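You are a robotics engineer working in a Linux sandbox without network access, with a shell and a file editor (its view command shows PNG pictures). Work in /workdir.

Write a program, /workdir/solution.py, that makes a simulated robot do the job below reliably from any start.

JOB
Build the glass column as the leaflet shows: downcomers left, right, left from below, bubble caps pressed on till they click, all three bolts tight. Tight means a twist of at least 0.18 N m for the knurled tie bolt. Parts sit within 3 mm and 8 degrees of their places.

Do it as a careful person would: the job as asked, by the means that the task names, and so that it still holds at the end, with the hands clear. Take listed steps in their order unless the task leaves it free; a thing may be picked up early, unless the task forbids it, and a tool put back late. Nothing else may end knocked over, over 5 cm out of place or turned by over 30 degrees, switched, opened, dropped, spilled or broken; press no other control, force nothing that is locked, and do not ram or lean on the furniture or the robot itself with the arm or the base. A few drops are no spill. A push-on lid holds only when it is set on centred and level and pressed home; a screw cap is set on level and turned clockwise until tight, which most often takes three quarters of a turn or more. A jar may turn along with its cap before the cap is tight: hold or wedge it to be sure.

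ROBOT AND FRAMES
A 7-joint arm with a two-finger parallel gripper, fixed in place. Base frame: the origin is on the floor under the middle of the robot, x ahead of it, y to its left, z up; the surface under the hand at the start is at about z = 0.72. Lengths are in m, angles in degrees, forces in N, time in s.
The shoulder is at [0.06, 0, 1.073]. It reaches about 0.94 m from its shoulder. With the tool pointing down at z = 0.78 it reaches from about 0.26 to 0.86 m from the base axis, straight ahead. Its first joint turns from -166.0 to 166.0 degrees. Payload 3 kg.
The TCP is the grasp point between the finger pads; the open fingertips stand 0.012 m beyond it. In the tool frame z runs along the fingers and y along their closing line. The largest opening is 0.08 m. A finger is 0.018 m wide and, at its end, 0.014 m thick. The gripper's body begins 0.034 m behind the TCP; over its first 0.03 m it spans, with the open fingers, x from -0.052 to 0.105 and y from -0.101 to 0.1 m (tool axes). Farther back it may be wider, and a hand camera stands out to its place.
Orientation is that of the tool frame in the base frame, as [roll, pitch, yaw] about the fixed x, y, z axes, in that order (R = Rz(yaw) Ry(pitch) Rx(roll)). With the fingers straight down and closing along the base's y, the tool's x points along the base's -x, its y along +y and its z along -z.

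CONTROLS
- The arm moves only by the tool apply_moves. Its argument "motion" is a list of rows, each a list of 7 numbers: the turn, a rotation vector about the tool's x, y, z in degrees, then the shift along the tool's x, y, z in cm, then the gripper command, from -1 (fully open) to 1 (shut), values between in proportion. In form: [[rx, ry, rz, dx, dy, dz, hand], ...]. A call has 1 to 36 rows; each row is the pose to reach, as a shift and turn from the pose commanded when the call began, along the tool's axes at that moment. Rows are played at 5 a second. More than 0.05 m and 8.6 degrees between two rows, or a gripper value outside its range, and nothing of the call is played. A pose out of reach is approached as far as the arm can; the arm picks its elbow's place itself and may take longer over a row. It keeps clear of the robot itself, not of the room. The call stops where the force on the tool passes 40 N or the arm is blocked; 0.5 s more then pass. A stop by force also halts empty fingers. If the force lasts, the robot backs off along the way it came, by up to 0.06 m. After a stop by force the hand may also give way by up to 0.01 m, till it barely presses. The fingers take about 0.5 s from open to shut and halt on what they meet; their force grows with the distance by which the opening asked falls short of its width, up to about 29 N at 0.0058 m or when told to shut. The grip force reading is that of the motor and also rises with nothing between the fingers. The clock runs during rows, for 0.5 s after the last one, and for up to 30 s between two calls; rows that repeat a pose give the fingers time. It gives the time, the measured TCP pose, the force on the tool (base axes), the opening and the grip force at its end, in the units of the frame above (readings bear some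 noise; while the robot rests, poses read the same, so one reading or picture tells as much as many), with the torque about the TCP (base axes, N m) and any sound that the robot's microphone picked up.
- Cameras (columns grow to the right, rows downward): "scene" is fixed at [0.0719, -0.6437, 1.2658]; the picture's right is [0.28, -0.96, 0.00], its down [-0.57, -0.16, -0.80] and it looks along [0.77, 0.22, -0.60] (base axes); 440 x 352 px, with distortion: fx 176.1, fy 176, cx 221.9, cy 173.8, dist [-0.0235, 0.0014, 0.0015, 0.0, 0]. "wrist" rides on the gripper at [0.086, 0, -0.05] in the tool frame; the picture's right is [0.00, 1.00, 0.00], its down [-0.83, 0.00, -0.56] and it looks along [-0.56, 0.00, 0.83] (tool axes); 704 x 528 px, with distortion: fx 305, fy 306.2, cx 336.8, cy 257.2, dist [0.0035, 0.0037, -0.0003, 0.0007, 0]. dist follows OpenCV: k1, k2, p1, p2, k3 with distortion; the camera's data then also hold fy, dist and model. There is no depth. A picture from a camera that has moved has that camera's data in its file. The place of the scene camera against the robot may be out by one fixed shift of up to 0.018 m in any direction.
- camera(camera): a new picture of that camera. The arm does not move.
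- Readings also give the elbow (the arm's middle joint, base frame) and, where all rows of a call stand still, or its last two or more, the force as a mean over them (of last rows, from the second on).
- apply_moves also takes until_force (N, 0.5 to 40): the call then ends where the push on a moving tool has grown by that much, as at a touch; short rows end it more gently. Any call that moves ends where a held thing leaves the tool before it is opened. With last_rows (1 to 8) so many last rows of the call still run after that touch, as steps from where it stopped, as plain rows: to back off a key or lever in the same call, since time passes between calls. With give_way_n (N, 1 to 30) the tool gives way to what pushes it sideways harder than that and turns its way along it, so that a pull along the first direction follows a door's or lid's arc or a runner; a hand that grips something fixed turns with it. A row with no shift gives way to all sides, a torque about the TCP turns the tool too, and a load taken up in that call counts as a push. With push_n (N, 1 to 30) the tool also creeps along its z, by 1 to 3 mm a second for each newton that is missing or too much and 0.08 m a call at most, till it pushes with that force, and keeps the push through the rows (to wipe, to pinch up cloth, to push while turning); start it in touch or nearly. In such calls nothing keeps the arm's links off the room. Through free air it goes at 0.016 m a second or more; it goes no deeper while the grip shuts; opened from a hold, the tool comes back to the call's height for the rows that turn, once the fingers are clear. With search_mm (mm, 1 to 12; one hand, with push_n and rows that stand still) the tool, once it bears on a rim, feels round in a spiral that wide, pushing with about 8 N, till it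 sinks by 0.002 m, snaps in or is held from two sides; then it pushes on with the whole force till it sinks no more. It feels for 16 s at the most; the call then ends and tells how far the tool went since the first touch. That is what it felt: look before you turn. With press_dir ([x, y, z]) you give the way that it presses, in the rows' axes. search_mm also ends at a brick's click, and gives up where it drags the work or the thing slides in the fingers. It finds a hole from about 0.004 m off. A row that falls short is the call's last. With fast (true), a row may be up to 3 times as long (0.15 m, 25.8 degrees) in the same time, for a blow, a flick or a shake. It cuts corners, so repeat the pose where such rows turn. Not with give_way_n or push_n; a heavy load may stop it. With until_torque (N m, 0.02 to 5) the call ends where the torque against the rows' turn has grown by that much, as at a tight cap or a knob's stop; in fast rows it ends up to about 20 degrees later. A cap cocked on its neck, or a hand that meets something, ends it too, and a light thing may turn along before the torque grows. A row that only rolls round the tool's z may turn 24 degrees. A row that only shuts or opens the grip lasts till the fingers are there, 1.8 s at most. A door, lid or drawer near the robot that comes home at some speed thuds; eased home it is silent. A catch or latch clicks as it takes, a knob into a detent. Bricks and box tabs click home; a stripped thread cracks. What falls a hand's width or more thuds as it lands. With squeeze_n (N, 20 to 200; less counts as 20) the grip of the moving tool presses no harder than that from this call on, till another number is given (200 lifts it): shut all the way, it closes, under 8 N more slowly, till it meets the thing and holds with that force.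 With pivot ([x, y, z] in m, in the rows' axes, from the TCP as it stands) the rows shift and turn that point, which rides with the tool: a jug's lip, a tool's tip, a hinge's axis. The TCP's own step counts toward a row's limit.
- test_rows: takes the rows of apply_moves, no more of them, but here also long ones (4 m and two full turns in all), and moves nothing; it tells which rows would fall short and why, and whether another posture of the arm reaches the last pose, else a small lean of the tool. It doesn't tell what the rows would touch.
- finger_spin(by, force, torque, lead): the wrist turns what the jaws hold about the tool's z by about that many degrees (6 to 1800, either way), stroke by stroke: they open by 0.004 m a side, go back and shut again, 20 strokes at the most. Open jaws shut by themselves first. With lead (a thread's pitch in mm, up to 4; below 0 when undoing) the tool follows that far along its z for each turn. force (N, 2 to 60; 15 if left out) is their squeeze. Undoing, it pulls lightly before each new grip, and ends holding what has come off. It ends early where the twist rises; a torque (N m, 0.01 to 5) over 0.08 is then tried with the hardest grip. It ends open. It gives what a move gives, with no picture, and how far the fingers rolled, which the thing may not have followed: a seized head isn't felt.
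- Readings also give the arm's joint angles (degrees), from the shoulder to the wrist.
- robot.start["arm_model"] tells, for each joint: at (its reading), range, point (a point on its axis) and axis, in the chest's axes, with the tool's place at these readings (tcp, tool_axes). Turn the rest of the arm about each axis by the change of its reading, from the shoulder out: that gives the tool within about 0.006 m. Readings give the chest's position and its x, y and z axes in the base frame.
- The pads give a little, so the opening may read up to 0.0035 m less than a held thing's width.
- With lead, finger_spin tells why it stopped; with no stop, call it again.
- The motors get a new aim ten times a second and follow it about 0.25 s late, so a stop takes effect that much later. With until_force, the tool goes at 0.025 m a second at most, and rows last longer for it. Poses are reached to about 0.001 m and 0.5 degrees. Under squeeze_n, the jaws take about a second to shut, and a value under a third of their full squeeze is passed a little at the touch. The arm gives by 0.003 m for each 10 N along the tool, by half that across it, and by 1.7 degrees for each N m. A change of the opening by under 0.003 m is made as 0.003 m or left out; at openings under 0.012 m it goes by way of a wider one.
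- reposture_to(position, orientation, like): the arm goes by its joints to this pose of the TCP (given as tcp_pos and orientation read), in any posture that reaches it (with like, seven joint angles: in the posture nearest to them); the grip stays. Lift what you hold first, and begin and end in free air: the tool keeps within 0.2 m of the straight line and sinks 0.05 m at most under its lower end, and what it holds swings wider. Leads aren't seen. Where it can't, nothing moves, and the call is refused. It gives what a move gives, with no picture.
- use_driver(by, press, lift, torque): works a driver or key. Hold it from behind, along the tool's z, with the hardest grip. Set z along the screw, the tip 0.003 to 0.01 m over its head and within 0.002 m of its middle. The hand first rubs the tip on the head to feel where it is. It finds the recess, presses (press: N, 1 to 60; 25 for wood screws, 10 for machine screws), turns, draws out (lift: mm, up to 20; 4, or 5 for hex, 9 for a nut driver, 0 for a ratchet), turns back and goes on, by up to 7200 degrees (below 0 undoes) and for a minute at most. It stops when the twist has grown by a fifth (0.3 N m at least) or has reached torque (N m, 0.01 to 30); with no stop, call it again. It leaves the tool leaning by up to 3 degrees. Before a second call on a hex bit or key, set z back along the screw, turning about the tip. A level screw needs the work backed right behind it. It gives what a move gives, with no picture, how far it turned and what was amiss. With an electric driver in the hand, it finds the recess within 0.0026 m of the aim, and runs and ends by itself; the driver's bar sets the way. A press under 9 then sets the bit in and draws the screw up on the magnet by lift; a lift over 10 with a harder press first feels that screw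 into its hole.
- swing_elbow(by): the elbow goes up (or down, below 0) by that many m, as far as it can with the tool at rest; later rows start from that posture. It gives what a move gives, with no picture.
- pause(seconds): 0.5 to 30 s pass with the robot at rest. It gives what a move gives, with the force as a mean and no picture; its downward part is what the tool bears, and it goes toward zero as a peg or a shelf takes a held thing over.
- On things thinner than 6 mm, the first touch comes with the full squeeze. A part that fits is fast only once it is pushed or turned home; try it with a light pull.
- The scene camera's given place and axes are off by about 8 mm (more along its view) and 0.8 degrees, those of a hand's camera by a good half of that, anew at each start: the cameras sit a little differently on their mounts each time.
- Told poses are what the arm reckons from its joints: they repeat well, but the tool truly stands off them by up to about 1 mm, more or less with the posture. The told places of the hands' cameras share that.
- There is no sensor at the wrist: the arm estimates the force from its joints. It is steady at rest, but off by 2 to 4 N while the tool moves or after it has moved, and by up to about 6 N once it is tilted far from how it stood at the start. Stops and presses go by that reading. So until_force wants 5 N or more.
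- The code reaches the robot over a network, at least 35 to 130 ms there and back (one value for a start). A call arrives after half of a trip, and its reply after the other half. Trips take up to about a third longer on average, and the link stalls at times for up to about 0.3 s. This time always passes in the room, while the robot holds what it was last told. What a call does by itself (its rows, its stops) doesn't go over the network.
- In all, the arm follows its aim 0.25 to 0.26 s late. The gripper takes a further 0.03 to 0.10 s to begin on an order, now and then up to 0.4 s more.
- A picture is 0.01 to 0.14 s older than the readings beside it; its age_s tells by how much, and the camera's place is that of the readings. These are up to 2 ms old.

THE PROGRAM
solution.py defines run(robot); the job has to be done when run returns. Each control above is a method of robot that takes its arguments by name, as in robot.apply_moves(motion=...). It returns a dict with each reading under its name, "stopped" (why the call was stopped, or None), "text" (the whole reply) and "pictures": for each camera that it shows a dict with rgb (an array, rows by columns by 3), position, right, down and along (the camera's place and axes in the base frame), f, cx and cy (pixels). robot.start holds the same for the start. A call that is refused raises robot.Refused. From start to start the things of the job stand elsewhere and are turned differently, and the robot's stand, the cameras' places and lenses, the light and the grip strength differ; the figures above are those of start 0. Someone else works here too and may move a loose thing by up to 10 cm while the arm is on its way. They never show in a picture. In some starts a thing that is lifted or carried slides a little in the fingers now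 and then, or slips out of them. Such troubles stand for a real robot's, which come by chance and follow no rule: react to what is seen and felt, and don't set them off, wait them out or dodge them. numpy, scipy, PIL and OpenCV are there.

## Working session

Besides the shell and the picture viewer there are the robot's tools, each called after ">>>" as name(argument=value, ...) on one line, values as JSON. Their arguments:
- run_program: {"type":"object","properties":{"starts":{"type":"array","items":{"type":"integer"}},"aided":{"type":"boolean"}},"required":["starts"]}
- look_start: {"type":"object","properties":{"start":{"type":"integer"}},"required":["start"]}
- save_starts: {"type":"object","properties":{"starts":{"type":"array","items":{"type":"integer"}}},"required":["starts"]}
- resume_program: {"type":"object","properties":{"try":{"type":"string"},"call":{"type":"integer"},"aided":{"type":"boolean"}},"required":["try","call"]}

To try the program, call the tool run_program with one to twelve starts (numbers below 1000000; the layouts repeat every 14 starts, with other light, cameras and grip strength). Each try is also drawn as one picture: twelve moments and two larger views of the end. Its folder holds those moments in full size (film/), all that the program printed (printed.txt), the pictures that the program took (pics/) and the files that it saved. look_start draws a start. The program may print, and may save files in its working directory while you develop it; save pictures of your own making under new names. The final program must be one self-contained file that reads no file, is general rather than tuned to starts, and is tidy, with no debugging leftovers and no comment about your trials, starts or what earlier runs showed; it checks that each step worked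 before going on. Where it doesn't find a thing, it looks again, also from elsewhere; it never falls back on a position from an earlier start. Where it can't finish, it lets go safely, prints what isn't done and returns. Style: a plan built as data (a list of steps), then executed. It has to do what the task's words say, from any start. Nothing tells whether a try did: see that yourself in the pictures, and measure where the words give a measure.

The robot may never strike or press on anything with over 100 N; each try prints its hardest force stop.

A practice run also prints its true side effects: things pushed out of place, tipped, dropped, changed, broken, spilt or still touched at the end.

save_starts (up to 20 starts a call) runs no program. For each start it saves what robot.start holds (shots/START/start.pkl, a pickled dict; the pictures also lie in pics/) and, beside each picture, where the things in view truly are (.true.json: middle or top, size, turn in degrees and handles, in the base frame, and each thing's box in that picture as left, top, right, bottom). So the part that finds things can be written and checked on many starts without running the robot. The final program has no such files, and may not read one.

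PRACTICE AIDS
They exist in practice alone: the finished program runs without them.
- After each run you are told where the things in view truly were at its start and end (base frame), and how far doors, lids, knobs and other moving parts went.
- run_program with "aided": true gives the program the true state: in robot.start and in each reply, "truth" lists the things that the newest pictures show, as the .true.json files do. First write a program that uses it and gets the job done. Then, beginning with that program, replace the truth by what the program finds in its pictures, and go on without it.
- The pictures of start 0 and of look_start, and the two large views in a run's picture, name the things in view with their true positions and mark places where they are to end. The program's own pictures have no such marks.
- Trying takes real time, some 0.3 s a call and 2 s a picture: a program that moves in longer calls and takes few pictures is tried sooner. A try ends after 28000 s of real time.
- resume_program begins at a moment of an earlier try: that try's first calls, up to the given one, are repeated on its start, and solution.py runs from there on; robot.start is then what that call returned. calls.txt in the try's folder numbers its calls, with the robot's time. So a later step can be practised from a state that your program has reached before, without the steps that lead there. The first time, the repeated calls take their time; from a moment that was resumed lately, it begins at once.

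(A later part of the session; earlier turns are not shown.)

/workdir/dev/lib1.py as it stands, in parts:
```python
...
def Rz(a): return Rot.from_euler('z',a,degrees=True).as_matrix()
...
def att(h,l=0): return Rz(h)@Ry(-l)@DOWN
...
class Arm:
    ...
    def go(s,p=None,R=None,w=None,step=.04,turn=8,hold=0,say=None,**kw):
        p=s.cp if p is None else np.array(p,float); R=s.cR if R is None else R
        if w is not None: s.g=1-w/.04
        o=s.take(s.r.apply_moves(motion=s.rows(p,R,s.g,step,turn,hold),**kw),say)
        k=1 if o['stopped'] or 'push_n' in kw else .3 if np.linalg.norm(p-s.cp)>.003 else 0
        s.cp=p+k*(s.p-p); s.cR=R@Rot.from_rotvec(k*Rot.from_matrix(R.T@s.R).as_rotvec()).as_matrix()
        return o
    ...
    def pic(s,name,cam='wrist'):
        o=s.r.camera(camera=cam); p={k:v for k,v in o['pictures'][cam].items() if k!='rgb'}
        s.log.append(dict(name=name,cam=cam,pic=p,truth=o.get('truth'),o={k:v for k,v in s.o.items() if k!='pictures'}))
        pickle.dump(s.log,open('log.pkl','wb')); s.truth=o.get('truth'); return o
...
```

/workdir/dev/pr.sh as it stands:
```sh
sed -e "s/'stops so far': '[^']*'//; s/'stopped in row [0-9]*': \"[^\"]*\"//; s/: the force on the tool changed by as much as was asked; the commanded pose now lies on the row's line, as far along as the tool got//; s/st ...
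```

>>> resume_program(try="008_start7", call=269, aided=true)

```text
start 7: the program ran to its end; ended at 932 s after 372 calls; force stops 0; side effects: none; picture: runs/010_start7/film.png
truly, at the start (base frame, m): sight glass middle [0.753, 0.518, 0.749], turned 17.0 degrees; bubble plate middle [0.77, 0.28, 0.75], turned 90.0 degrees; brass downcomer middle [0.595, -0.04, 0.75], turned -90.0 degrees; sight glass middle [0.776, 0.373, 0.749], turned 28.0 degrees; bubble plate middle [0.68, 0.28, 0.75], turned -90.0 degrees; brass downcomer middle [0.595, -0.095, 0.75], turned -90.0 degrees; sight glass middle [0.631, 0.49, 0.749], turned -16.0 degrees; bubble plate middle [0.59, 0.28, 0.75], turned 90.0 degrees; brass downcomer middle [0.595, -0.15, 0.75], turned -90.0 degrees; sight glass middle [0.674, 0.386, 0.749], turned -36.0 degrees; three-lobed head flange middle [0.648, -0.235, 0.757], turned -90.0 degrees; dial thermometer middle [0.802, 0.112, 0.752], turned -3.0 degrees; bubble cap middle [0.626, -0.055, 0.741], turned -92.0 degrees; bubble cap middle [0.655, -0.095, 0.741], turned -90.0 degrees; bubble cap middle [0.655, -0.15, 0.741], turned -90.0 degrees; knurled tie bolt middle [0.77, -0.05, 0.821], turned -90.0 degrees
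truly, at the end (base frame, m): sight glass middle [0.64, 0.111, 0.88], turned -16.0 degrees; bubble plate middle [0.64, 0.111, 0.866], turned 90.0 degrees; sight glass middle [0.641, 0.112, 0.843], turned 0.0 degrees; bubble plate middle [0.64, 0.112, 0.829], turned -90.0 degrees; brass downcomer middle [0.64, 0.094, 0.826], turned 0.0 degrees; sight glass middle [0.641, 0.111, 0.806], turned -54.0 degrees; bubble plate middle [0.64, 0.111, 0.792], turned 90.0 degrees; sight glass middle [0.64, 0.111, 0.769], turned -108.0 degrees; three-lobed head flange middle [0.653, 0.111, 0.91], turned -90.0 degrees; dial thermometer middle [0.802, 0.112, 0.752], turned -4.0 degrees; knurled tie bolt middle [0.691, 0.111, 0.828], turned -101.0 degrees; knurled tie bolt middle [0.613, 0.155, 0.828], turned -123.0 degrees; knurled tie bolt middle [0.613, 0.065, 0.828], turned -117.0 degrees; column foot middle [0.644, 0.11, 0.744], turned -90.0 degrees; column kit board middle [0.67, 0.11, 0.748], turned -90.0 degrees
0.828], -123.0, 0, [0.739, 0.918]) ([0.653, 0.111, 0.91], -90.0, 0, [0.892, 0.928])
12 2 turn 32.4 spring 0.6 Mz 0.04 0.1 0.14 True None ([0.614, 0.065, 0.828], -113.0, 0, [0.739, 0.918]) ([0.653, 0.111, 0.91], -90.0, 0, [0.892, 0.928])
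13 0 turn 19.3 spring 0.6 Mz 0.11 -0.16 0.06 True None ([0.692, 0.111, 0.828], -101.0, 0, [0.739, 0.918]) ([0.653, 0.111, 0.91], -90.0, 0, [0.892, 0.928])
13 1 turn 13.4 spring 0.0 Mz 0.2 0.31 0.23 True None ([0.613, 0.155, 0.828], -123.0, 0, [0.739, 0.918]) ([0.653, 0.111, 0.91], -90.0, 0, [0.892, 0.928])
13 2 turn 3.8 spring 0.0 Mz 0.02 -0.08 0.07 True None ([0.613, 0.065, 0.828], -117.0, 0, [0.739, 0.918]) ([0.653, 0.111, 0.91], -90.0, 0, [0.892, 0.928])
........................................................................................................................................................................................................................................................................................................................................................................................................................................................................................................................................................................................................................................................................................................................................................................................................................................................................................................................................................................................................................................................................................................................................................................................................................................................................................................................................................................................................................................................................................................................................................................................................................................................................................................................................................................................................................................................................
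```

```bash
cd /workdir; sh dev/pr.sh $(ls -d runs/* | tail -1)
```

```text
  down [0.6142 0.1551 0.9242] [-179.9,0.1,179.7] F [0.9,-0.2,1.2] M [0.0,0.3,0.16] w 0.0252 41.8 STOP 36 370.2 
([0.614,0.155,0.834],-90.0,0,[0.745,0.924])
  down [0.6143 0.0647 0.9234] [-180.0,0.1,179.8] F [0.9,-0.4,0.0] M [0.15,0.13,0.06] w 0.0252 42.5 STOP 35 395.0 
([0.614,0.065,0.834],-91.0,0,[0.745,0.924])
([0.692,0.11,0.83],87.0,0,[0.741,0.919]) ([0.653,0.11,0.91],-90.0,0,[0.892,0.928])
([0.614,0.155,0.83],87.0,0,[0.741,0.919]) ([0.653,0.11,0.91],-90.0,0,[0.892,0.928])
([0.614,0.065,0.83],88.0,0,[0.741,0.919]) ([0.653,0.11,0.91],-90.0,0,[0.892,0.928])
0 0 turn 44.9 spring 0.0 Mz 0.09 -0.04 -0.01 False ([0.692,0.11,0.83],42.0,0,[0.741,0.919]) ([0.653,0.11,0.91],-90.0,0,[0.892,0.928])
0 1 turn 44.9 spring 0.0 Mz 0.12 0.05 0.06 False ([0.614,0.155,0.83],43.0,0,[0.741,0.919]) ([0.653,0.11,0.91],-90.0,0,[0.892,0.928])
0 2 turn 44.9 spring 0.0 Mz -0.1 0.11 0.13 False ([0.614,0.065,0.83],43.0,0,[0.741,0.919]) ([0.653,0.11,0.91],-90.0,0,[0.892,0.928])
1 0 turn 44.8 spring 0.0 Mz 0.09 0.04 0.09 False ([0.692,0.11,0.83],-3.0,0,[0.74,0.919]) ([0.653,0.11,0.91],-90.0,0,[0.892,0.928])
1 1 turn 45.1 spring 0.0 Mz -0.02 -0.01 0.0 False ([0.614,0.155,0.83],-3.0,0,[0.74,0.919]) ([0.653,0.11,0.91],-90.0,0,[0.892,0.928])
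1 2 turn 45.0 spring 0.0 Mz 0.2 0.07 0.06 False ([0.614,0.065,0.83],-2.0,0,[0.74,0.919]) ([0.653,0.11,0.91],-90.0,0,[0.892,0.928])
2 0 turn 44.6 spring 0.1 Mz 0.03 -0.08 -0.05 False ([0.692,0.11,0.83],-47.0,0,[0.74,0.919]) ([0.653,0.11,0.91],-90.0,0,[0.892,0.928])
2 1 turn 44.8 spring 0.0 Mz -0.03 0.11 0.08 False ([0.614,0.155,0.83],-47.0,0,[0.74,0.919]) ([0.653,0.11,0.91],-90.0,0,[0.892,0.928])
2 2 turn 45.3 spring 0.0 Mz 0.16 0.07 0.04 False ([0.614,0.065,0.83],-47.0,0,[0.74,0.919]) ([0.653,0.11,0.91],-90.0,0,[0.892,0.928])
3 0 turn 45.2 spring 0.0 Mz 0.07 -0.08 -0.05 False ([0.692,0.11,0.829],-92.0,0,[0.74,0.919]) ([0.653,0.11,0.91],-90.0,0,[0.892,0.928])
3 1 turn 45.0 spring 0.1 Mz -0.07 0.16 0.17 False ([0.614,0.155,0.829],-92.0,0,[0.74,0.919]) ([0.653,0.11,0.91],-90.0,0,[0.892,0.928])
3 2 turn 44.8 spring 0.0 Mz 0.0 -0.04 0.11 False ([0.614,0.065,0.829],-92.0,0,[0.74,0.919]) ([0.653,0.11,0.91],-90.0,0,[0.892,0.928])
4 0 turn 45.2 spring 0.0 Mz -0.02 -0.02 0.05 False ([0.692,0.11,0.829],-138.0,0,[0.74,0.918]) ([0.653,0.11,0.91],-90.0,0,[0.892,0.928])
4 1 turn 45.2 spring 0.1 Mz 0.08 0.06 0.08 False ([0.614,0.155,0.829],-137.0,0,[0.74,0.918]) ([0.653,0.11,0.91],-90.0,0,[0.892,0.928])
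4 2 turn 44.8 spring 0.0 Mz 0.07 0.18 0.16 False ([0.614,0.065,0.829],-137.0,0,[0.74,0.918]) ([0.653,0.11,0.91],-90.0,0,[0.892,0.928])
5 0 turn 45.2 spring 0.0 Mz 0.05 0.13 0.06 False ([0.692,0.11,0.829],177.0,0,[0.74,0.918]) ([0.653,0.11,0.91],-90.0,0,[0.892,0.928])
5 1 turn 44.8 spring 0.0 Mz 0.03 0.0 0.03 False ([0.614,0.155,0.829],178.0,0,[0.74,0.918]) ([0.653,0.11,0.91],-90.0,0,[0.892,0.928])
5 2 turn 44.9 spring 0.0 Mz 0.15 0.13 0.15 False ([0.614,0.065,0.829],178.0,0,[0.74,0.918]) ([0.653,0.11,0.91],-90.0,0,[0.892,0.928])
6 0 turn 45.2 spring 0.0 Mz 0.0 0.08 0.08 False ([0.692,0.11,0.829],132.0,0,[0.74,0.918]) ([0.653,0.111,0.91],-90.0,0,[0.892,0.928])
6 1 turn 44.9 spring 0.0 Mz 0.12 0.1 0.12 False ([0.614,0.155,0.829],133.0,0,[0.74,0.918]) ([0.653,0.111,0.91],-90.0,0,[0.892,0.928])
6 2 turn 45.0 spring 0.0 Mz 0.03 0.17 0.19 False ([0.614,0.065,0.829],133.0,0,[0.74,0.918]) ([0.653,0.111,0.91],-90.0,0,[0.892,0.928])
7 0 turn 45.3 spring 0.0 Mz 0.13 0.08 0.05 False ([0.692,0.11,0.829],87.0,0,[0.74,0.918]) ([0.653,0.111,0.91],-90.0,0,[0.892,0.928])
7 1 turn 44.9 spring 0.0 Mz -0.05 0.1 0.1 False ([0.614,0.155,0.829],87.0,0,[0.74,0.918]) ([0.653,0.111,0.91],-90.0,0,[0.892,0.928])
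7 2 turn 45.1 spring 0.0 Mz 0.07 -0.01 0.02 False ([0.614,0.065,0.829],88.0,0,[0.74,0.918]) ([0.653,0.111,0.91],-90.0,0,[0.892,0.928])
8 0 turn 45.3 spring 0.0 Mz 0.09 0.0 0.03 False ([0.692,0.11,0.829],42.0,0,[0.74,0.918]) ([0.653,0.111,0.91],-90.0,0,[0.892,0.928])
8 1 turn 45.1 spring 0.0 Mz 0.0 0.07 0.05 False ([0.614,0.155,0.829],42.0,0,[0.74,0.918]) ([0.653,0.111,0.91],-90.0,0,[0.892,0.928])
8 2 turn 45.1 spring 0.0 Mz 0.05 -0.02 0.04 False ([0.614,0.065,0.829],43.0,0,[0.74,0.918]) ([0.653,0.111,0.91],-90.0,0,[0.892,0.928])
9 0 turn 45.0 spring 0.0 Mz 0.02 -0.09 -0.06 False ([0.692,0.11,0.829],-3.0,0,[0.739,0.918]) ([0.653,0.111,0.91],-90.0,0,[0.892,0.928])
9 1 turn 45.0 spring 0.0 Mz 0.0 0.18 0.05 False ([0.614,0.155,0.829],-4.0,0,[0.739,0.918]) ([0.653,0.111,0.91],-90.0,0,[0.892,0.928])
9 2 turn 44.9 spring 0.0 Mz 0.0 0.17 0.02 False ([0.614,0.065,0.829],-2.0,0,[0.739,0.918]) ([0.653,0.111,0.91],-90.0,0,[0.892,0.928])
10 0 turn 45.0 spring 0.0 Mz 0.0 0.01 0.05 False ([0.692,0.11,0.829],-48.0,0,[0.739,0.918]) ([0.653,0.111,0.91],-90.0,0,[0.892,0.928])
10 1 turn 44.9 spring 0.0 Mz 0.15 0.02 0.06 False ([0.614,0.155,0.829],-48.0,0,[0.739,0.918]) ([0.653,0.111,0.91],-90.0,0,[0.892,0.928])
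10 2 turn 44.9 spring 0.0 Mz 0.07 0.06 0.08 False ([0.614,0.065,0.829],-47.0,0,[0.739,0.918]) ([0.653,0.111,0.91],-90.0,0,[0.892,0.928])
11 0 turn 44.7 spring 0.0 Mz -0.04 0.1 0.09 False ([0.692,0.11,0.828],-93.0,0,[0.739,0.918]) ([0.653,0.111,0.91],-90.0,0,[0.892,0.928])
11 1 turn 44.4 spring -0.5 Mz -0.07 0.05 -0.07 False ([0.614,0.155,0.828],-93.0,0,[0.739,0.918]) ([0.653,0.111,0.91],-90.0,0,[0.892,0.928])
11 2 turn 44.8 spring -0.5 Mz 0.04 0.15 -0.06 False ([0.614,0.065,0.828],-92.0,0,[0.739,0.918]) ([0.653,0.111,0.91],-90.0,0,[0.892,0.928])
12 0 turn 17.9 spring 0.6 Mz -0.02 -0.11 0.13 True ([0.692,0.11,0.828],-100.0,0,[0.739,0.918]) ([0.653,0.111,0.91],-90.0,0,[0.892,0.928])
12 1 turn 44.2 spring -0.5 Mz 0.22 0.29 0.05 False ([0.613,0.155,0.828],-123.0,0,[0.739,0.918]) ([0.653,0.111,0.91],-90.0,0,[0.892,0.928])
12 2 turn 32.4 spring 0.6 Mz 0.04 0.1 0.14 True ([0.614,0.065,0.828],-113.0,0,[0.739,0.918]) ([0.653,0.111,0.91],-90.0,0,[0.892,0.928])
13 0 turn 19.3 spring 0.6 Mz 0.11 -0.16 0.06 True ([0.692,0.111,0.828],-101.0,0,[0.739,0.918]) ([0.653,0.111,0.91],-90.0,0,[0.892,0.928])
13 1 turn 13.4 spring 0.0 Mz 0.2 0.31 0.23 True ([0.613,0.155,0.828],-123.0,0,[0.739,0.918]) ([0.653,0.111,0.91],-90.0,0,[0.892,0.928])
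13 2 turn 3.8 spring 0.0 Mz 0.02 -0.08 0.07 True ([0.613,0.065,0.828],-117.0,0,[0.739,0.918]) ([0.653,0.111,0.91],-90.0,0,[0.892,0.928])
```

```bash
cd /workdir; cat dev/lib1.py > solution.py; cat >> solution.py <<'E'
def run(robot):
    a=Arm(robot)
    T=robot.start['truth']
    fl=[t for t in T if 'flange' in t['name']][0]; yaw=fl['yaw']+90; K=Rz(yaw)
    O=np.array([*fl['centre'][:2],0])-K@[.008,-.345,0]
    def view(name,u,v,z,h,l):
        a.go(O+K@[u,v,z],att(yaw+h,l),hold=1); a.pic(name)
    a.go(O+K@[-.1,0,1.05],att(yaw,0))
    for v in (.36,.18,0,-.15,-.3): view('survey',-.04,v,.96,0,-15)
    view('calib',-.02,0,.93,0,0)
    view('calib',.02,0,.83,0,0)
    view('calib',0,-.02,.83,-90,0)
    view('calib',-.03,0,.85,0,15)
    view('calib',0,.02,.83,90,0)
    view('calib',0,.02,.83,90,-25)
    view('calib',-.02,0,.83,170,0)
E
```

```text
(no output)
```

>>> run_program(starts=[0,1,2,3,4,5,6,9,11,13], aided=true)

```text
start 0: the program ran to its end; ended at 31 s after 25 calls; force stops 0; side effects: none; picture: runs/011_start0/film.png
truly, at the start (base frame, m): sight glass middle [0.933, -0.145, 0.749], turned -14.0 degrees; bubble plate middle [0.778, -0.311, 0.75], turned 45.0 degrees; brass downcomer middle [0.444, -0.414, 0.748], turned -86.0 degrees; sight glass middle [0.845, -0.237, 0.749], turned -135.0 degrees; bubble plate middle [0.714, -0.247, 0.75], turned -135.0 degrees; brass downcomer middle [0.389, -0.453, 0.75], turned -135.0 degrees; sight glass middle [0.841, -0.054, 0.749], turned -159.0 degrees; bubble plate middle [0.651, -0.184, 0.75], turned 45.0 degrees; brass downcomer middle [0.35, -0.491, 0.75], turned -135.0 degrees; sight glass middle [0.765, -0.115, 0.749], turned -105.0 degrees; three-lobed head flange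 middle [0.327, -0.589, 0.757], turned -135.0 degrees; dial thermometer middle [0.348, -0.358, 0.736], turned 160.0 degrees; bubble cap middle [0.51, -0.47, 0.741], turned -129.0 degrees; bubble cap middle [0.431, -0.495, 0.741], turned -135.0 degrees; bubble cap middle [0.413, -0.611, 0.741], turned 65.0 degrees; knurled tie bolt middle [0.545, -0.544, 0.821], turned -135.0 degrees
truly, at the end (base frame, m): bubble plate middle [0.778, -0.311, 0.75], turned 45.0 degrees; brass downcomer middle [0.444, -0.414, 0.748], turned -86.0 degrees; sight glass middle [0.845, -0.237, 0.749], turned -135.0 degrees; bubble plate middle [0.714, -0.247, 0.75], turned -135.0 degrees; bubble plate middle [0.651, -0.184, 0.75], turned 45.0 degrees; brass downcomer middle [0.35, -0.491, 0.75], turned -135.0 degrees; sight glass middle [0.765, -0.115, 0.749], turned -105.0 degrees; three-lobed head flange middle [0.327, -0.589, 0.757], turned -135.0 degrees; dial thermometer middle [0.348, -0.358, 0.736], turned 160.0 degrees; bubble cap middle [0.51, -0.47, 0.741], turned -129.0 degrees; bubble cap middle [0.431, -0.495, 0.741], turned -135.0 degrees; bubble cap middle [0.413, -0.611, 0.741], turned 65.0 degrees; knurled tie bolt middle [0.545, -0.544, 0.821], turned -135.0 degrees; knurled tie bolt middle [0.484, -0.605, 0.821], turned -135.0 degrees; knurled tie bolt middle [0.424, -0.665, 0.821], turned -135.0 degrees; column foot middle [0.569, -0.343, 0.744], turned -135.0 degrees

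start 1: the program ran to its end; ended at 32 s after 25 calls; force stops 0; side effects: none; picture: runs/011_start1/film.png
truly, at the start (base frame, m): sight glass middle [0.769, 0.495, 0.749], turned 77.0 degrees; bubble plate middle [0.77, 0.28, 0.75], turned 90.0 degrees; brass downcomer middle [0.595, -0.04, 0.75], turned -90.0 degrees; sight glass middle [0.765, 0.38, 0.749], turned -90.0 degrees; bubble plate middle [0.68, 0.28, 0.75], turned -90.0 degrees; brass downcomer middle [0.595, -0.095, 0.75], turned -90.0 degrees; sight glass middle [0.654, 0.527, 0.749], turned 134.0 degrees; bubble plate middle [0.59, 0.28, 0.75], turned 90.0 degrees; brass downcomer middle [0.595, -0.15, 0.75], turned -90.0 degrees; sight glass middle [0.64, 0.424, 0.749], turned -154.0 degrees; three-lobed head flange middle [0.648, -0.235, 0.757], turned -90.0 degrees; dial thermometer middle [0.812, 0.043, 0.751], turned -88.0 degrees; bubble cap middle [0.749, -0.011, 0.741], turned -17.0 degrees; bubble cap middle [0.64, -0.094, 0.741], turned -168.0 degrees; bubble cap middle [0.738, -0.177, 0.741], turned -37.0 degrees; knurled tie bolt middle [0.77, -0.05, 0.821], turned -90.0 degrees
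truly, at the end (base frame, m): brass downcomer middle [0.595, -0.04, 0.75], turned -90.0 degrees; bubble plate middle [0.68, 0.28, 0.75], turned -90.0 degrees; sight glass middle [0.654, 0.527, 0.749], turned 134.0 degrees; bubble plate middle [0.59, 0.28, 0.75], turned 90.0 degrees; sight glass middle [0.64, 0.424, 0.749], turned -154.0 degrees; three-lobed head flange middle [0.648, -0.235, 0.757], turned -90.0 degrees; dial thermometer middle [0.812, 0.043, 0.751], turned -88.0 degrees; knurled tie bolt middle [0.77, -0.05, 0.821], turned -90.0 degrees; knurled tie bolt middle [0.77, -0.135, 0.821], turned -90.0 degrees; knurled tie bolt middle [0.77, -0.22, 0.821], turned -90.0 degrees; column foot middle [0.645, 0.11, 0.744], turned -90.0 degrees; column kit board middle [0.67, 0.11, 0.748], turned -90.0 degrees; column leaflet middle [0.938, 0.399, 0.853], turned -90.0 degrees

start 2: the program ran to its end; ended at 32 s after 25 calls; force stops 0; side effects: none; picture: runs/011_start2/film.png
truly, at the start (base frame, m): sight glass middle [0.904, -0.207, 0.749], turned -37.0 degrees; bubble plate middle [0.742, -0.346, 0.75], turned 45.0 degrees; brass downcomer middle [0.392, -0.449, 0.75], turned -135.0 degrees; sight glass middle [0.825, -0.284, 0.749], turned -114.0 degrees; bubble plate middle [0.679, -0.283, 0.75], turned -135.0 degrees; brass downcomer middle [0.354, -0.488, 0.75], turned -135.0 degrees; sight glass middle [0.785, -0.092, 0.749], turned -75.0 degrees; bubble plate middle [0.615, -0.219, 0.75], turned 45.0 degrees; brass downcomer middle [0.315, -0.527, 0.75], turned -135.0 degrees; sight glass middle [0.739, -0.202, 0.749], turned -135.0 degrees; three-lobed head flange middle [0.292, -0.624, 0.757], turned -135.0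 degrees; dial thermometer middle [0.676, -0.158, 0.751], turned -51.0 degrees; bubble cap middle [0.435, -0.491, 0.741], turned -135.0 degrees; bubble cap middle [0.396, -0.53, 0.741], turned -135.0 degrees; bubble cap middle [0.357, -0.569, 0.741], turned -135.0 degrees; knurled tie bolt middle [0.509, -0.58, 0.821], turned -135.0 degrees
truly, at the end (base frame, m): bubble plate middle [0.742, -0.346, 0.75], turned 45.0 degrees; brass downcomer middle [0.392, -0.449, 0.75], turned -135.0 degrees; sight glass middle [0.825, -0.284, 0.749], turned -114.0 degrees; bubble plate middle [0.679, -0.283, 0.75], turned -135.0 degrees; brass downcomer middle [0.354, -0.488, 0.75], turned -135.0 degrees; bubble plate middle [0.615, -0.219, 0.75], turned 45.0 degrees; brass downcomer middle [0.315, -0.527, 0.75], turned -135.0 degrees; three-lobed head flange middle [0.292, -0.624, 0.757], turned -135.0 degrees; dial thermometer middle [0.676, -0.158, 0.751], turned -51.0 degrees; bubble cap middle [0.435, -0.491, 0.741], turned -135.0 degrees; bubble cap middle [0.396, -0.53, 0.741], turned -135.0 degrees; bubble cap middle [0.357, -0.569, 0.741], turned -135.0 degrees; knurled tie bolt middle [0.509, -0.58, 0.821], turned -135.0 degrees; knurled tie bolt middle [0.449, -0.64, 0.821], turned -135.0 degrees; knurled tie bolt middle [0.389, -0.7, 0.821], turned -135.0 degrees; column foot middle [0.534, -0.378, 0.744], turned -135.0 degrees

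start 3: the program ran to its end; ended at 32 s after 25 calls; force stops 0; side effects: none; picture: runs/011_start3/film.png
truly, at the start (base frame, m): sight glass middle [0.79, 0.495, 0.749], turned 127.0 degrees; bubble plate middle [0.77, 0.28, 0.75], turned 90.0 degrees; brass downcomer middle [0.595, -0.04, 0.75], turned -90.0 degrees; sight glass middle [0.765, 0.38, 0.749], turned -90.0 degrees; bubble plate middle [0.68, 0.28, 0.75], turned -90.0 degrees; brass downcomer middle [0.599, -0.081, 0.75], turned 13.0 degrees; sight glass middle [0.674, 0.518, 0.749], turned 71.0 degrees; bubble plate middle [0.59, 0.28, 0.75], turned 90.0 degrees; brass downcomer middle [0.595, -0.15, 0.75], turned -90.0 degrees; sight glass middle [0.624, 0.407, 0.749], turned 131.0 degrees; three-lobed head flange middle [0.648, -0.235, 0.757], turned -90.0 degrees; dial thermometer middle [0.709, -0.115, 0.751], turned -138.0 degrees; bubble cap middle [0.629, -0.033, 0.741], turned 24.0 degrees; bubble cap middle [0.655, -0.095, 0.741], turned -90.0 degrees; bubble cap middle [0.655, -0.15, 0.741], turned -90.0 degrees; knurled tie bolt middle [0.77, -0.05, 0.821], turned -90.0 degrees
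truly, at the end (base frame, m): sight glass middle [0.79, 0.495, 0.749], turned 127.0 degrees; bubble plate middle [0.77, 0.28, 0.75], turned 90.0 degrees; brass downcomer middle [0.595, -0.04, 0.75], turned -90.0 degrees; sight glass middle [0.765, 0.38, 0.749], turned -90.0 degrees; bubble plate middle [0.68, 0.28, 0.75], turned -90.0 degrees; brass downcomer middle [0.599, -0.081, 0.75], turned 13.0 degrees; sight glass middle [0.674, 0.518, 0.749], turned 71.0 degrees; bubble plate middle [0.59, 0.28, 0.75], turned 90.0 degrees; sight glass middle [0.624, 0.407, 0.749], turned 131.0 degrees; three-lobed head flange middle [0.648, -0.235, 0.757], turned -90.0 degrees; dial thermometer middle [0.709, -0.115, 0.751], turned -138.0 degrees; bubble cap middle [0.629, -0.033, 0.741], turned 24.0 degrees; bubble cap middle [0.655, -0.095, 0.741], turned -90.0 degrees; column foot middle [0.645, 0.11, 0.744], turned -90.0 degrees; column kit board middle [0.67, 0.11, 0.748], turned -90.0 degrees; column leaflet middle [0.945, 0.39, 0.853], turned -90.0 degrees

start 4: the program ran to its end; ended at 30 s after 25 calls; force stops 0; side effects: none; picture: runs/011_start4/film.png
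truly, at the start (base frame, m): sight glass middle [0.742, 0.518, 0.749], turned -44.0 degrees; bubble plate middle [0.77, 0.28, 0.75], turned 90.0 degrees; brass downcomer middle [0.613, 0.0, 0.748], turned 178.0 degrees; sight glass middle [0.765, 0.38, 0.749], turned -90.0 degrees; bubble plate middle [0.68, 0.28, 0.75], turned -90.0 degrees; brass downcomer middle [0.595, -0.095, 0.75], turned -90.0 degrees; sight glass middle [0.639, 0.478, 0.749], turned 125.0 degrees; bubble plate middle [0.59, 0.28, 0.75], turned 90.0 degrees; brass downcomer middle [0.595, -0.15, 0.75], turned -90.0 degrees; sight glass middle [0.685, 0.384, 0.749], turned 83.0 degrees; three-lobed head flange middle [0.648, -0.235, 0.757], turned -90.0 degrees; dial thermometer middle [0.53, 0.029, 0.751], turned 16.0 degrees; bubble cap middle [0.707, -0.011, 0.741], turned -80.0 degrees; bubble cap middle [0.655, -0.095, 0.741], turned -90.0 degrees; bubble cap middle [0.655, -0.15, 0.741], turned -90.0 degrees; knurled tie bolt middle [0.77, -0.05, 0.821], turned -90.0 degrees
truly, at the end (base frame, m): brass downcomer middle [0.613, 0.0, 0.748], turned 178.0 degrees; bubble plate middle [0.68, 0.28, 0.75], turned -90.0 degrees; sight glass middle [0.639, 0.478, 0.749], turned 125.0 degrees; bubble plate middle [0.59, 0.28, 0.75], turned 90.0 degrees; sight glass middle [0.685, 0.384, 0.749], turned 83.0 degrees; three-lobed head flange middle [0.648, -0.235, 0.757], turned -90.0 degrees; dial thermometer middle [0.53, 0.029, 0.751], turned 16.0 degrees; bubble cap middle [0.707, -0.011, 0.741], turned -80.0 degrees; bubble cap middle [0.655, -0.095, 0.741], turned -90.0 degrees; bubble cap middle [0.655, -0.15, 0.741], turned -90.0 degrees; knurled tie bolt middle [0.77, -0.05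, 0.821], turned -90.0 degrees; knurled tie bolt middle [0.77, -0.135, 0.821], turned -90.0 degrees; knurled tie bolt middle [0.77, -0.22, 0.821], turned -90.0 degrees; column foot middle [0.645, 0.11, 0.744], turned -90.0 degrees; column kit board middle [0.67, 0.11, 0.748], turned -90.0 degrees; column leaflet middle [0.945, 0.39, 0.853], turned -90.0 degrees

start 5: the program ran to its end; ended at 33 s after 25 calls; force stops 0; side effects: none; picture: runs/011_start5/film.png
truly, at the start (base frame, m): sight glass middle [0.796, 0.472, 0.749], turned 0.0 degrees; bubble plate middle [0.77, 0.28, 0.75], turned 90.0 degrees; brass downcomer middle [0.595, -0.04, 0.75], turned -90.0 degrees; sight glass middle [0.765, 0.38, 0.749], turned -90.0 degrees; bubble plate middle [0.68, 0.28, 0.75], turned -90.0 degrees; brass downcomer middle [0.595, -0.095, 0.75], turned -90.0 degrees; sight glass middle [0.682, 0.485, 0.749], turned -55.0 degrees; bubble plate middle [0.59, 0.28, 0.75], turned 90.0 degrees; brass downcomer middle [0.595, -0.15, 0.75], turned -90.0 degrees; sight glass middle [0.611, 0.365, 0.749], turned 73.0 degrees; three-lobed head flange middle [0.648, -0.235, 0.757], turned -90.0 degrees; dial thermometer middle [0.804, 0.059, 0.751], turned -67.0 degrees; bubble cap middle [0.716, -0.008, 0.741], turned 49.0 degrees; bubble cap middle [0.627, -0.092, 0.741], turned -78.0 degrees; bubble cap middle [0.655, -0.15, 0.741], turned -90.0 degrees; knurled tie bolt middle [0.77, -0.05, 0.821], turned -90.0 degrees
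truly, at the end (base frame, m): sight glass middle [0.796, 0.472, 0.749], turned 0.0 degrees; bubble plate middle [0.77, 0.28, 0.75], turned 90.0 degrees; brass downcomer middle [0.595, -0.04, 0.75], turned -90.0 degrees; sight glass middle [0.765, 0.38, 0.749], turned -90.0 degrees; bubble plate middle [0.68, 0.28, 0.75], turned -90.0 degrees; sight glass middle [0.682, 0.485, 0.749], turned -55.0 degrees; bubble plate middle [0.59, 0.28, 0.75], turned 90.0 degrees; sight glass middle [0.611, 0.365, 0.749], turned 73.0 degrees; three-lobed head flange middle [0.648, -0.235, 0.757], turned -90.0 degrees; column foot middle [0.645, 0.11, 0.744], turned -90.0 degrees; column kit board middle [0.67, 0.11, 0.748], turned -90.0 degrees; column leaflet middle [0.945, 0.387, 0.853], turned -89.0 degrees

start 6: the program ran to its end; ended at 31 s after 25 calls; force stops 0; side effects: none; picture: runs/011_start6/film.png
truly, at the start (base frame, m): sight glass middle [0.806, -0.276, 0.749], turned -135.0 degrees; bubble plate middle [0.672, -0.417, 0.75], turned 45.0 degrees; brass downcomer middle [0.322, -0.52, 0.75], turned -135.0 degrees; sight glass middle [0.748, -0.359, 0.749], turned -137.0 degrees; bubble plate middle [0.608, -0.354, 0.75], turned -135.0 degrees; brass downcomer middle [0.283, -0.559, 0.75], turned -135.0 degrees; sight glass middle [0.733, -0.172, 0.749], turned 176.0 degrees; bubble plate middle [0.544, -0.29, 0.75], turned 45.0 degrees; brass downcomer middle [0.244, -0.598, 0.75], turned -135.0 degrees; sight glass middle [0.642, -0.256, 0.749], turned 108.0 degrees; three-lobed head flange middle [0.221, -0.695, 0.757], turned -135.0 degrees; dial thermometer middle [0.504, -0.609, 0.751], turned 27.0 degrees; bubble cap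 middle [0.424, -0.585, 0.741], turned 85.0 degrees; bubble cap middle [0.325, -0.601, 0.741], turned -135.0 degrees; bubble cap middle [0.282, -0.622, 0.741], turned -78.0 degrees; knurled tie bolt middle [0.438, -0.651, 0.821], turned -135.0 degrees
truly, at the end (base frame, m): brass downcomer middle [0.322, -0.52, 0.75], turned -135.0 degrees; bubble plate middle [0.608, -0.354, 0.75], turned -135.0 degrees; brass downcomer middle [0.283, -0.559, 0.75], turned -135.0 degrees; bubble plate middle [0.544, -0.29, 0.75], turned 45.0 degrees; brass downcomer middle [0.244, -0.598, 0.75], turned -135.0 degrees; sight glass middle [0.642, -0.256, 0.749], turned 108.0 degrees; three-lobed head flange middle [0.221, -0.695, 0.757], turned -135.0 degrees; dial thermometer middle [0.504, -0.609, 0.751], turned 27.0 degrees; bubble cap middle [0.424, -0.585, 0.741], turned 85.0 degrees; bubble cap middle [0.325, -0.601, 0.741], turned -135.0 degrees; bubble cap middle [0.282, -0.622, 0.741], turned -78.0 degrees; knurled tie bolt middle [0.438, -0.651, 0.821], turned -135.0 degrees; knurled tie bolt middle [0.378, -0.711, 0.821], turned -135.0 degrees; knurled tie bolt middle [0.318, -0.771, 0.821], turned -135.0 degrees; column foot middle [0.463, -0.449, 0.744], turned -135.0 degrees; column kit board middle [0.481, -0.467, 0.748], turned -135.0 degrees

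start 9: the program ran to its end; ended at 30 s after 25 calls; force stops 0; side effects: none; picture: runs/011_start9/film.png
truly, at the start (base frame, m): sight glass middle [0.872, -0.262, 0.746], turned 35.0 degrees; bubble plate middle [0.672, -0.417, 0.75], turned 45.0 degrees; brass downcomer middle [0.364, -0.501, 0.748], turned 169.0 degrees; sight glass middle [0.739, -0.343, 0.749], turned -135.0 degrees; bubble plate middle [0.608, -0.354, 0.75], turned -135.0 degrees; sight glass middle [0.752, -0.161, 0.749], turned -76.0 degrees; bubble plate middle [0.544, -0.29, 0.75], turned 45.0 degrees; sight glass middle [0.668, -0.272, 0.749], turned -135.0 degrees; three-lobed head flange middle [0.221, -0.695, 0.757], turned -135.0 degrees; dial thermometer middle [0.575, -0.576, 0.751], turned 156.0 degrees; bubble cap middle [0.364, -0.562, 0.741], turned -135.0 degrees; bubble cap middle [0.325, -0.601, 0.741], turned -135.0 degrees; bubble cap middle [0.286, -0.64, 0.741], turned -135.0 degrees; knurled tie bolt middle [0.438, -0.651, 0.821], turned -135.0 degrees; knurled tie bolt middle [0.378, -0.711, 0.821], turned -135.0 degrees; knurled tie bolt middle [0.318, -0.771, 0.821], turned -135.0 degrees
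truly, at the end (base frame, m): bubble plate middle [0.672, -0.417, 0.75], turned 45.0 degrees; brass downcomer middle [0.364, -0.501, 0.748], turned 169.0 degrees; sight glass middle [0.739, -0.343, 0.749], turned -135.0 degrees; bubble plate middle [0.608, -0.354, 0.75], turned -135.0 degrees; bubble plate middle [0.544, -0.29, 0.75], turned 45.0 degrees; three-lobed head flange middle [0.221, -0.695, 0.757], turned -135.0 degrees; dial thermometer middle [0.575, -0.576, 0.751], turned 156.0 degrees; bubble cap middle [0.364, -0.562, 0.741], turned -135.0 degrees; bubble cap middle [0.325, -0.601, 0.741], turned -135.0 degrees; bubble cap middle [0.286, -0.64, 0.741], turned -135.0 degrees; knurled tie bolt middle [0.438, -0.651, 0.821], turned -135.0 degrees; knurled tie bolt middle [0.378, -0.711, 0.821], turned -135.0 degrees; knurled tie bolt middle [0.318, -0.771, 0.821], turned -135.0 degrees; column foot middle [0.463, -0.449, 0.744], turned -135.0 degrees; column kit board middle [0.481, -0.467, 0.748], turned -135.0 degrees; column leaflet middle [0.873, -0.463, 0.853], turned -135.0 degrees

start 11: the program ran to its end; ended at 32 s after 25 calls; force stops 0; side effects: none; picture: runs/011_start11/film.png
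truly, at the start (base frame, m): sight glass middle [0.782, 0.511, 0.749], turned -42.0 degrees; bubble plate middle [0.77, 0.28, 0.75], turned 90.0 degrees; brass downcomer middle [0.595, -0.04, 0.75], turned -90.0 degrees; sight glass middle [0.796, 0.367, 0.749], turned -172.0 degrees; bubble plate middle [0.68, 0.28, 0.75], turned -90.0 degrees; brass downcomer middle [0.595, -0.095, 0.75], turned -90.0 degrees; sight glass middle [0.658, 0.526, 0.749], turned 176.0 degrees; bubble plate middle [0.59, 0.28, 0.75], turned 90.0 degrees; brass downcomer middle [0.595, -0.15, 0.75], turned -90.0 degrees; sight glass middle [0.684, 0.364, 0.749], turned 11.0 degrees; three-lobed head flange middle [0.648, -0.235, 0.757], turned -90.0 degrees; dial thermometer middle [0.5, -0.062, 0.736], turned 95.0 degrees; bubble cap middle [0.637, -0.015, 0.741], turned -13.0 degrees; bubble cap middle [0.655, -0.095, 0.741], turned -90.0 degrees; bubble cap middle [0.655, -0.15, 0.741], turned -90.0 degrees; knurled tie bolt middle [0.77, -0.05, 0.821], turned -90.0 degrees
truly, at the end (base frame, m): brass downcomer middle [0.595, -0.04, 0.75], turned -90.0 degrees; bubble plate middle [0.68, 0.28, 0.75], turned -90.0 degrees; sight glass middle [0.658, 0.526, 0.749], turned 176.0 degrees; bubble plate middle [0.59, 0.28, 0.75], turned 90.0 degrees; sight glass middle [0.684, 0.364, 0.749], turned 11.0 degrees; three-lobed head flange middle [0.648, -0.235, 0.757], turned -90.0 degrees; dial thermometer middle [0.5, -0.062, 0.736], turned 95.0 degrees; bubble cap middle [0.637, -0.015, 0.741], turned -13.0 degrees; bubble cap middle [0.655, -0.095, 0.741], turned -90.0 degrees; bubble cap middle [0.655, -0.15, 0.741], turned -90.0 degrees; knurled tie bolt middle [0.77, -0.05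, 0.821], turned -90.0 degrees; knurled tie bolt middle [0.77, -0.135, 0.821], turned -90.0 degrees; knurled tie bolt middle [0.77, -0.22, 0.821], turned -90.0 degrees; column foot middle [0.645, 0.11, 0.744], turned -90.0 degrees; column kit board middle [0.67, 0.11, 0.748], turned -90.0 degrees; column leaflet middle [0.946, 0.385, 0.853], turned -89.0 degrees

start 13: the program ran to its end; ended at 32 s after 25 calls; force stops 0; side effects: none; picture: runs/011_start13/film.png
truly, at the start (base frame, m): sight glass middle [0.912, -0.17, 0.749], turned -135.0 degrees; bubble plate middle [0.778, -0.311, 0.75], turned 45.0 degrees; brass downcomer middle [0.428, -0.414, 0.75], turned -135.0 degrees; sight glass middle [0.845, -0.237, 0.749], turned -135.0 degrees; bubble plate middle [0.714, -0.247, 0.75], turned -135.0 degrees; brass downcomer middle [0.389, -0.453, 0.75], turned -135.0 degrees; sight glass middle [0.821, -0.052, 0.749], turned -100.0 degrees; bubble plate middle [0.651, -0.184, 0.75], turned 45.0 degrees; brass downcomer middle [0.35, -0.491, 0.75], turned -135.0 degrees; sight glass middle [0.758, -0.144, 0.749], turned 100.0 degrees; three-lobed head flange middle [0.327, -0.589, 0.757], turned -135.0 degrees; dial thermometer middle [0.6, -0.511, 0.751], turned 44.0 degrees; bubble cap middle [0.471, -0.44, 0.741], turned 33.0 degrees; bubble cap middle [0.431, -0.495, 0.741], turned -135.0 degrees; bubble cap middle [0.392, -0.534, 0.741], turned -135.0 degrees; knurled tie bolt middle [0.545, -0.544, 0.821], turned -135.0 degrees
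truly, at the end (base frame, m): sight glass middle [0.912, -0.17, 0.749], turned -135.0 degrees; bubble plate middle [0.778, -0.311, 0.75], turned 45.0 degrees; brass downcomer middle [0.428, -0.414, 0.75], turned -135.0 degrees; sight glass middle [0.845, -0.237, 0.749], turned -135.0 degrees; bubble plate middle [0.714, -0.247, 0.75], turned -135.0 degrees; brass downcomer middle [0.389, -0.453, 0.75], turned -135.0 degrees; bubble plate middle [0.651, -0.184, 0.75], turned 45.0 degrees; brass downcomer middle [0.35, -0.491, 0.75], turned -135.0 degrees; three-lobed head flange middle [0.327, -0.589, 0.757], turned -135.0 degrees; dial thermometer middle [0.6, -0.511, 0.751], turned 44.0 degrees; bubble cap middle [0.471, -0.44, 0.741], turned 33.0 degrees; bubble cap middle [0.431, -0.495, 0.741], turned -135.0 degrees; bubble cap middle [0.392, -0.534, 0.741], turned -135.0 degrees; knurled tie bolt middle [0.545, -0.544, 0.821], turned -135.0 degrees; knurled tie bolt middle [0.484, -0.605, 0.821], turned -135.0 degrees; knurled tie bolt middle [0.424, -0.665, 0.821], turned -135.0 degrees
```

```bash
cd /workdir; ls -ld --time-style=full-iso runs/*/printed.txt | tail -10 | cut -c30-
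```

```text
0 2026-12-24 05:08:05.235287052 +0000 runs/011_start0/printed.txt
0 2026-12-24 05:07:59.772266117 +0000 runs/011_start1/printed.txt
0 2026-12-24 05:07:35.869883162 +0000 runs/011_start11/printed.txt
0 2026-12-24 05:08:23.328727953 +0000 runs/011_start13/printed.txt
0 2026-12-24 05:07:32.644003339 +0000 runs/011_start2/printed.txt
0 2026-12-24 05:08:02.838633985 +0000 runs/011_start3/printed.txt
0 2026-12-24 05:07:33.033893141 +0000 runs/011_start4/printed.txt
0 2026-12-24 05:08:03.617272818 +0000 runs/011_start5/printed.txt
0 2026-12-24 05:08:24.527066962 +0000 runs/011_start6/printed.txt
0 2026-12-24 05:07:35.543611802 +0000 runs/011_start9/printed.txt
```

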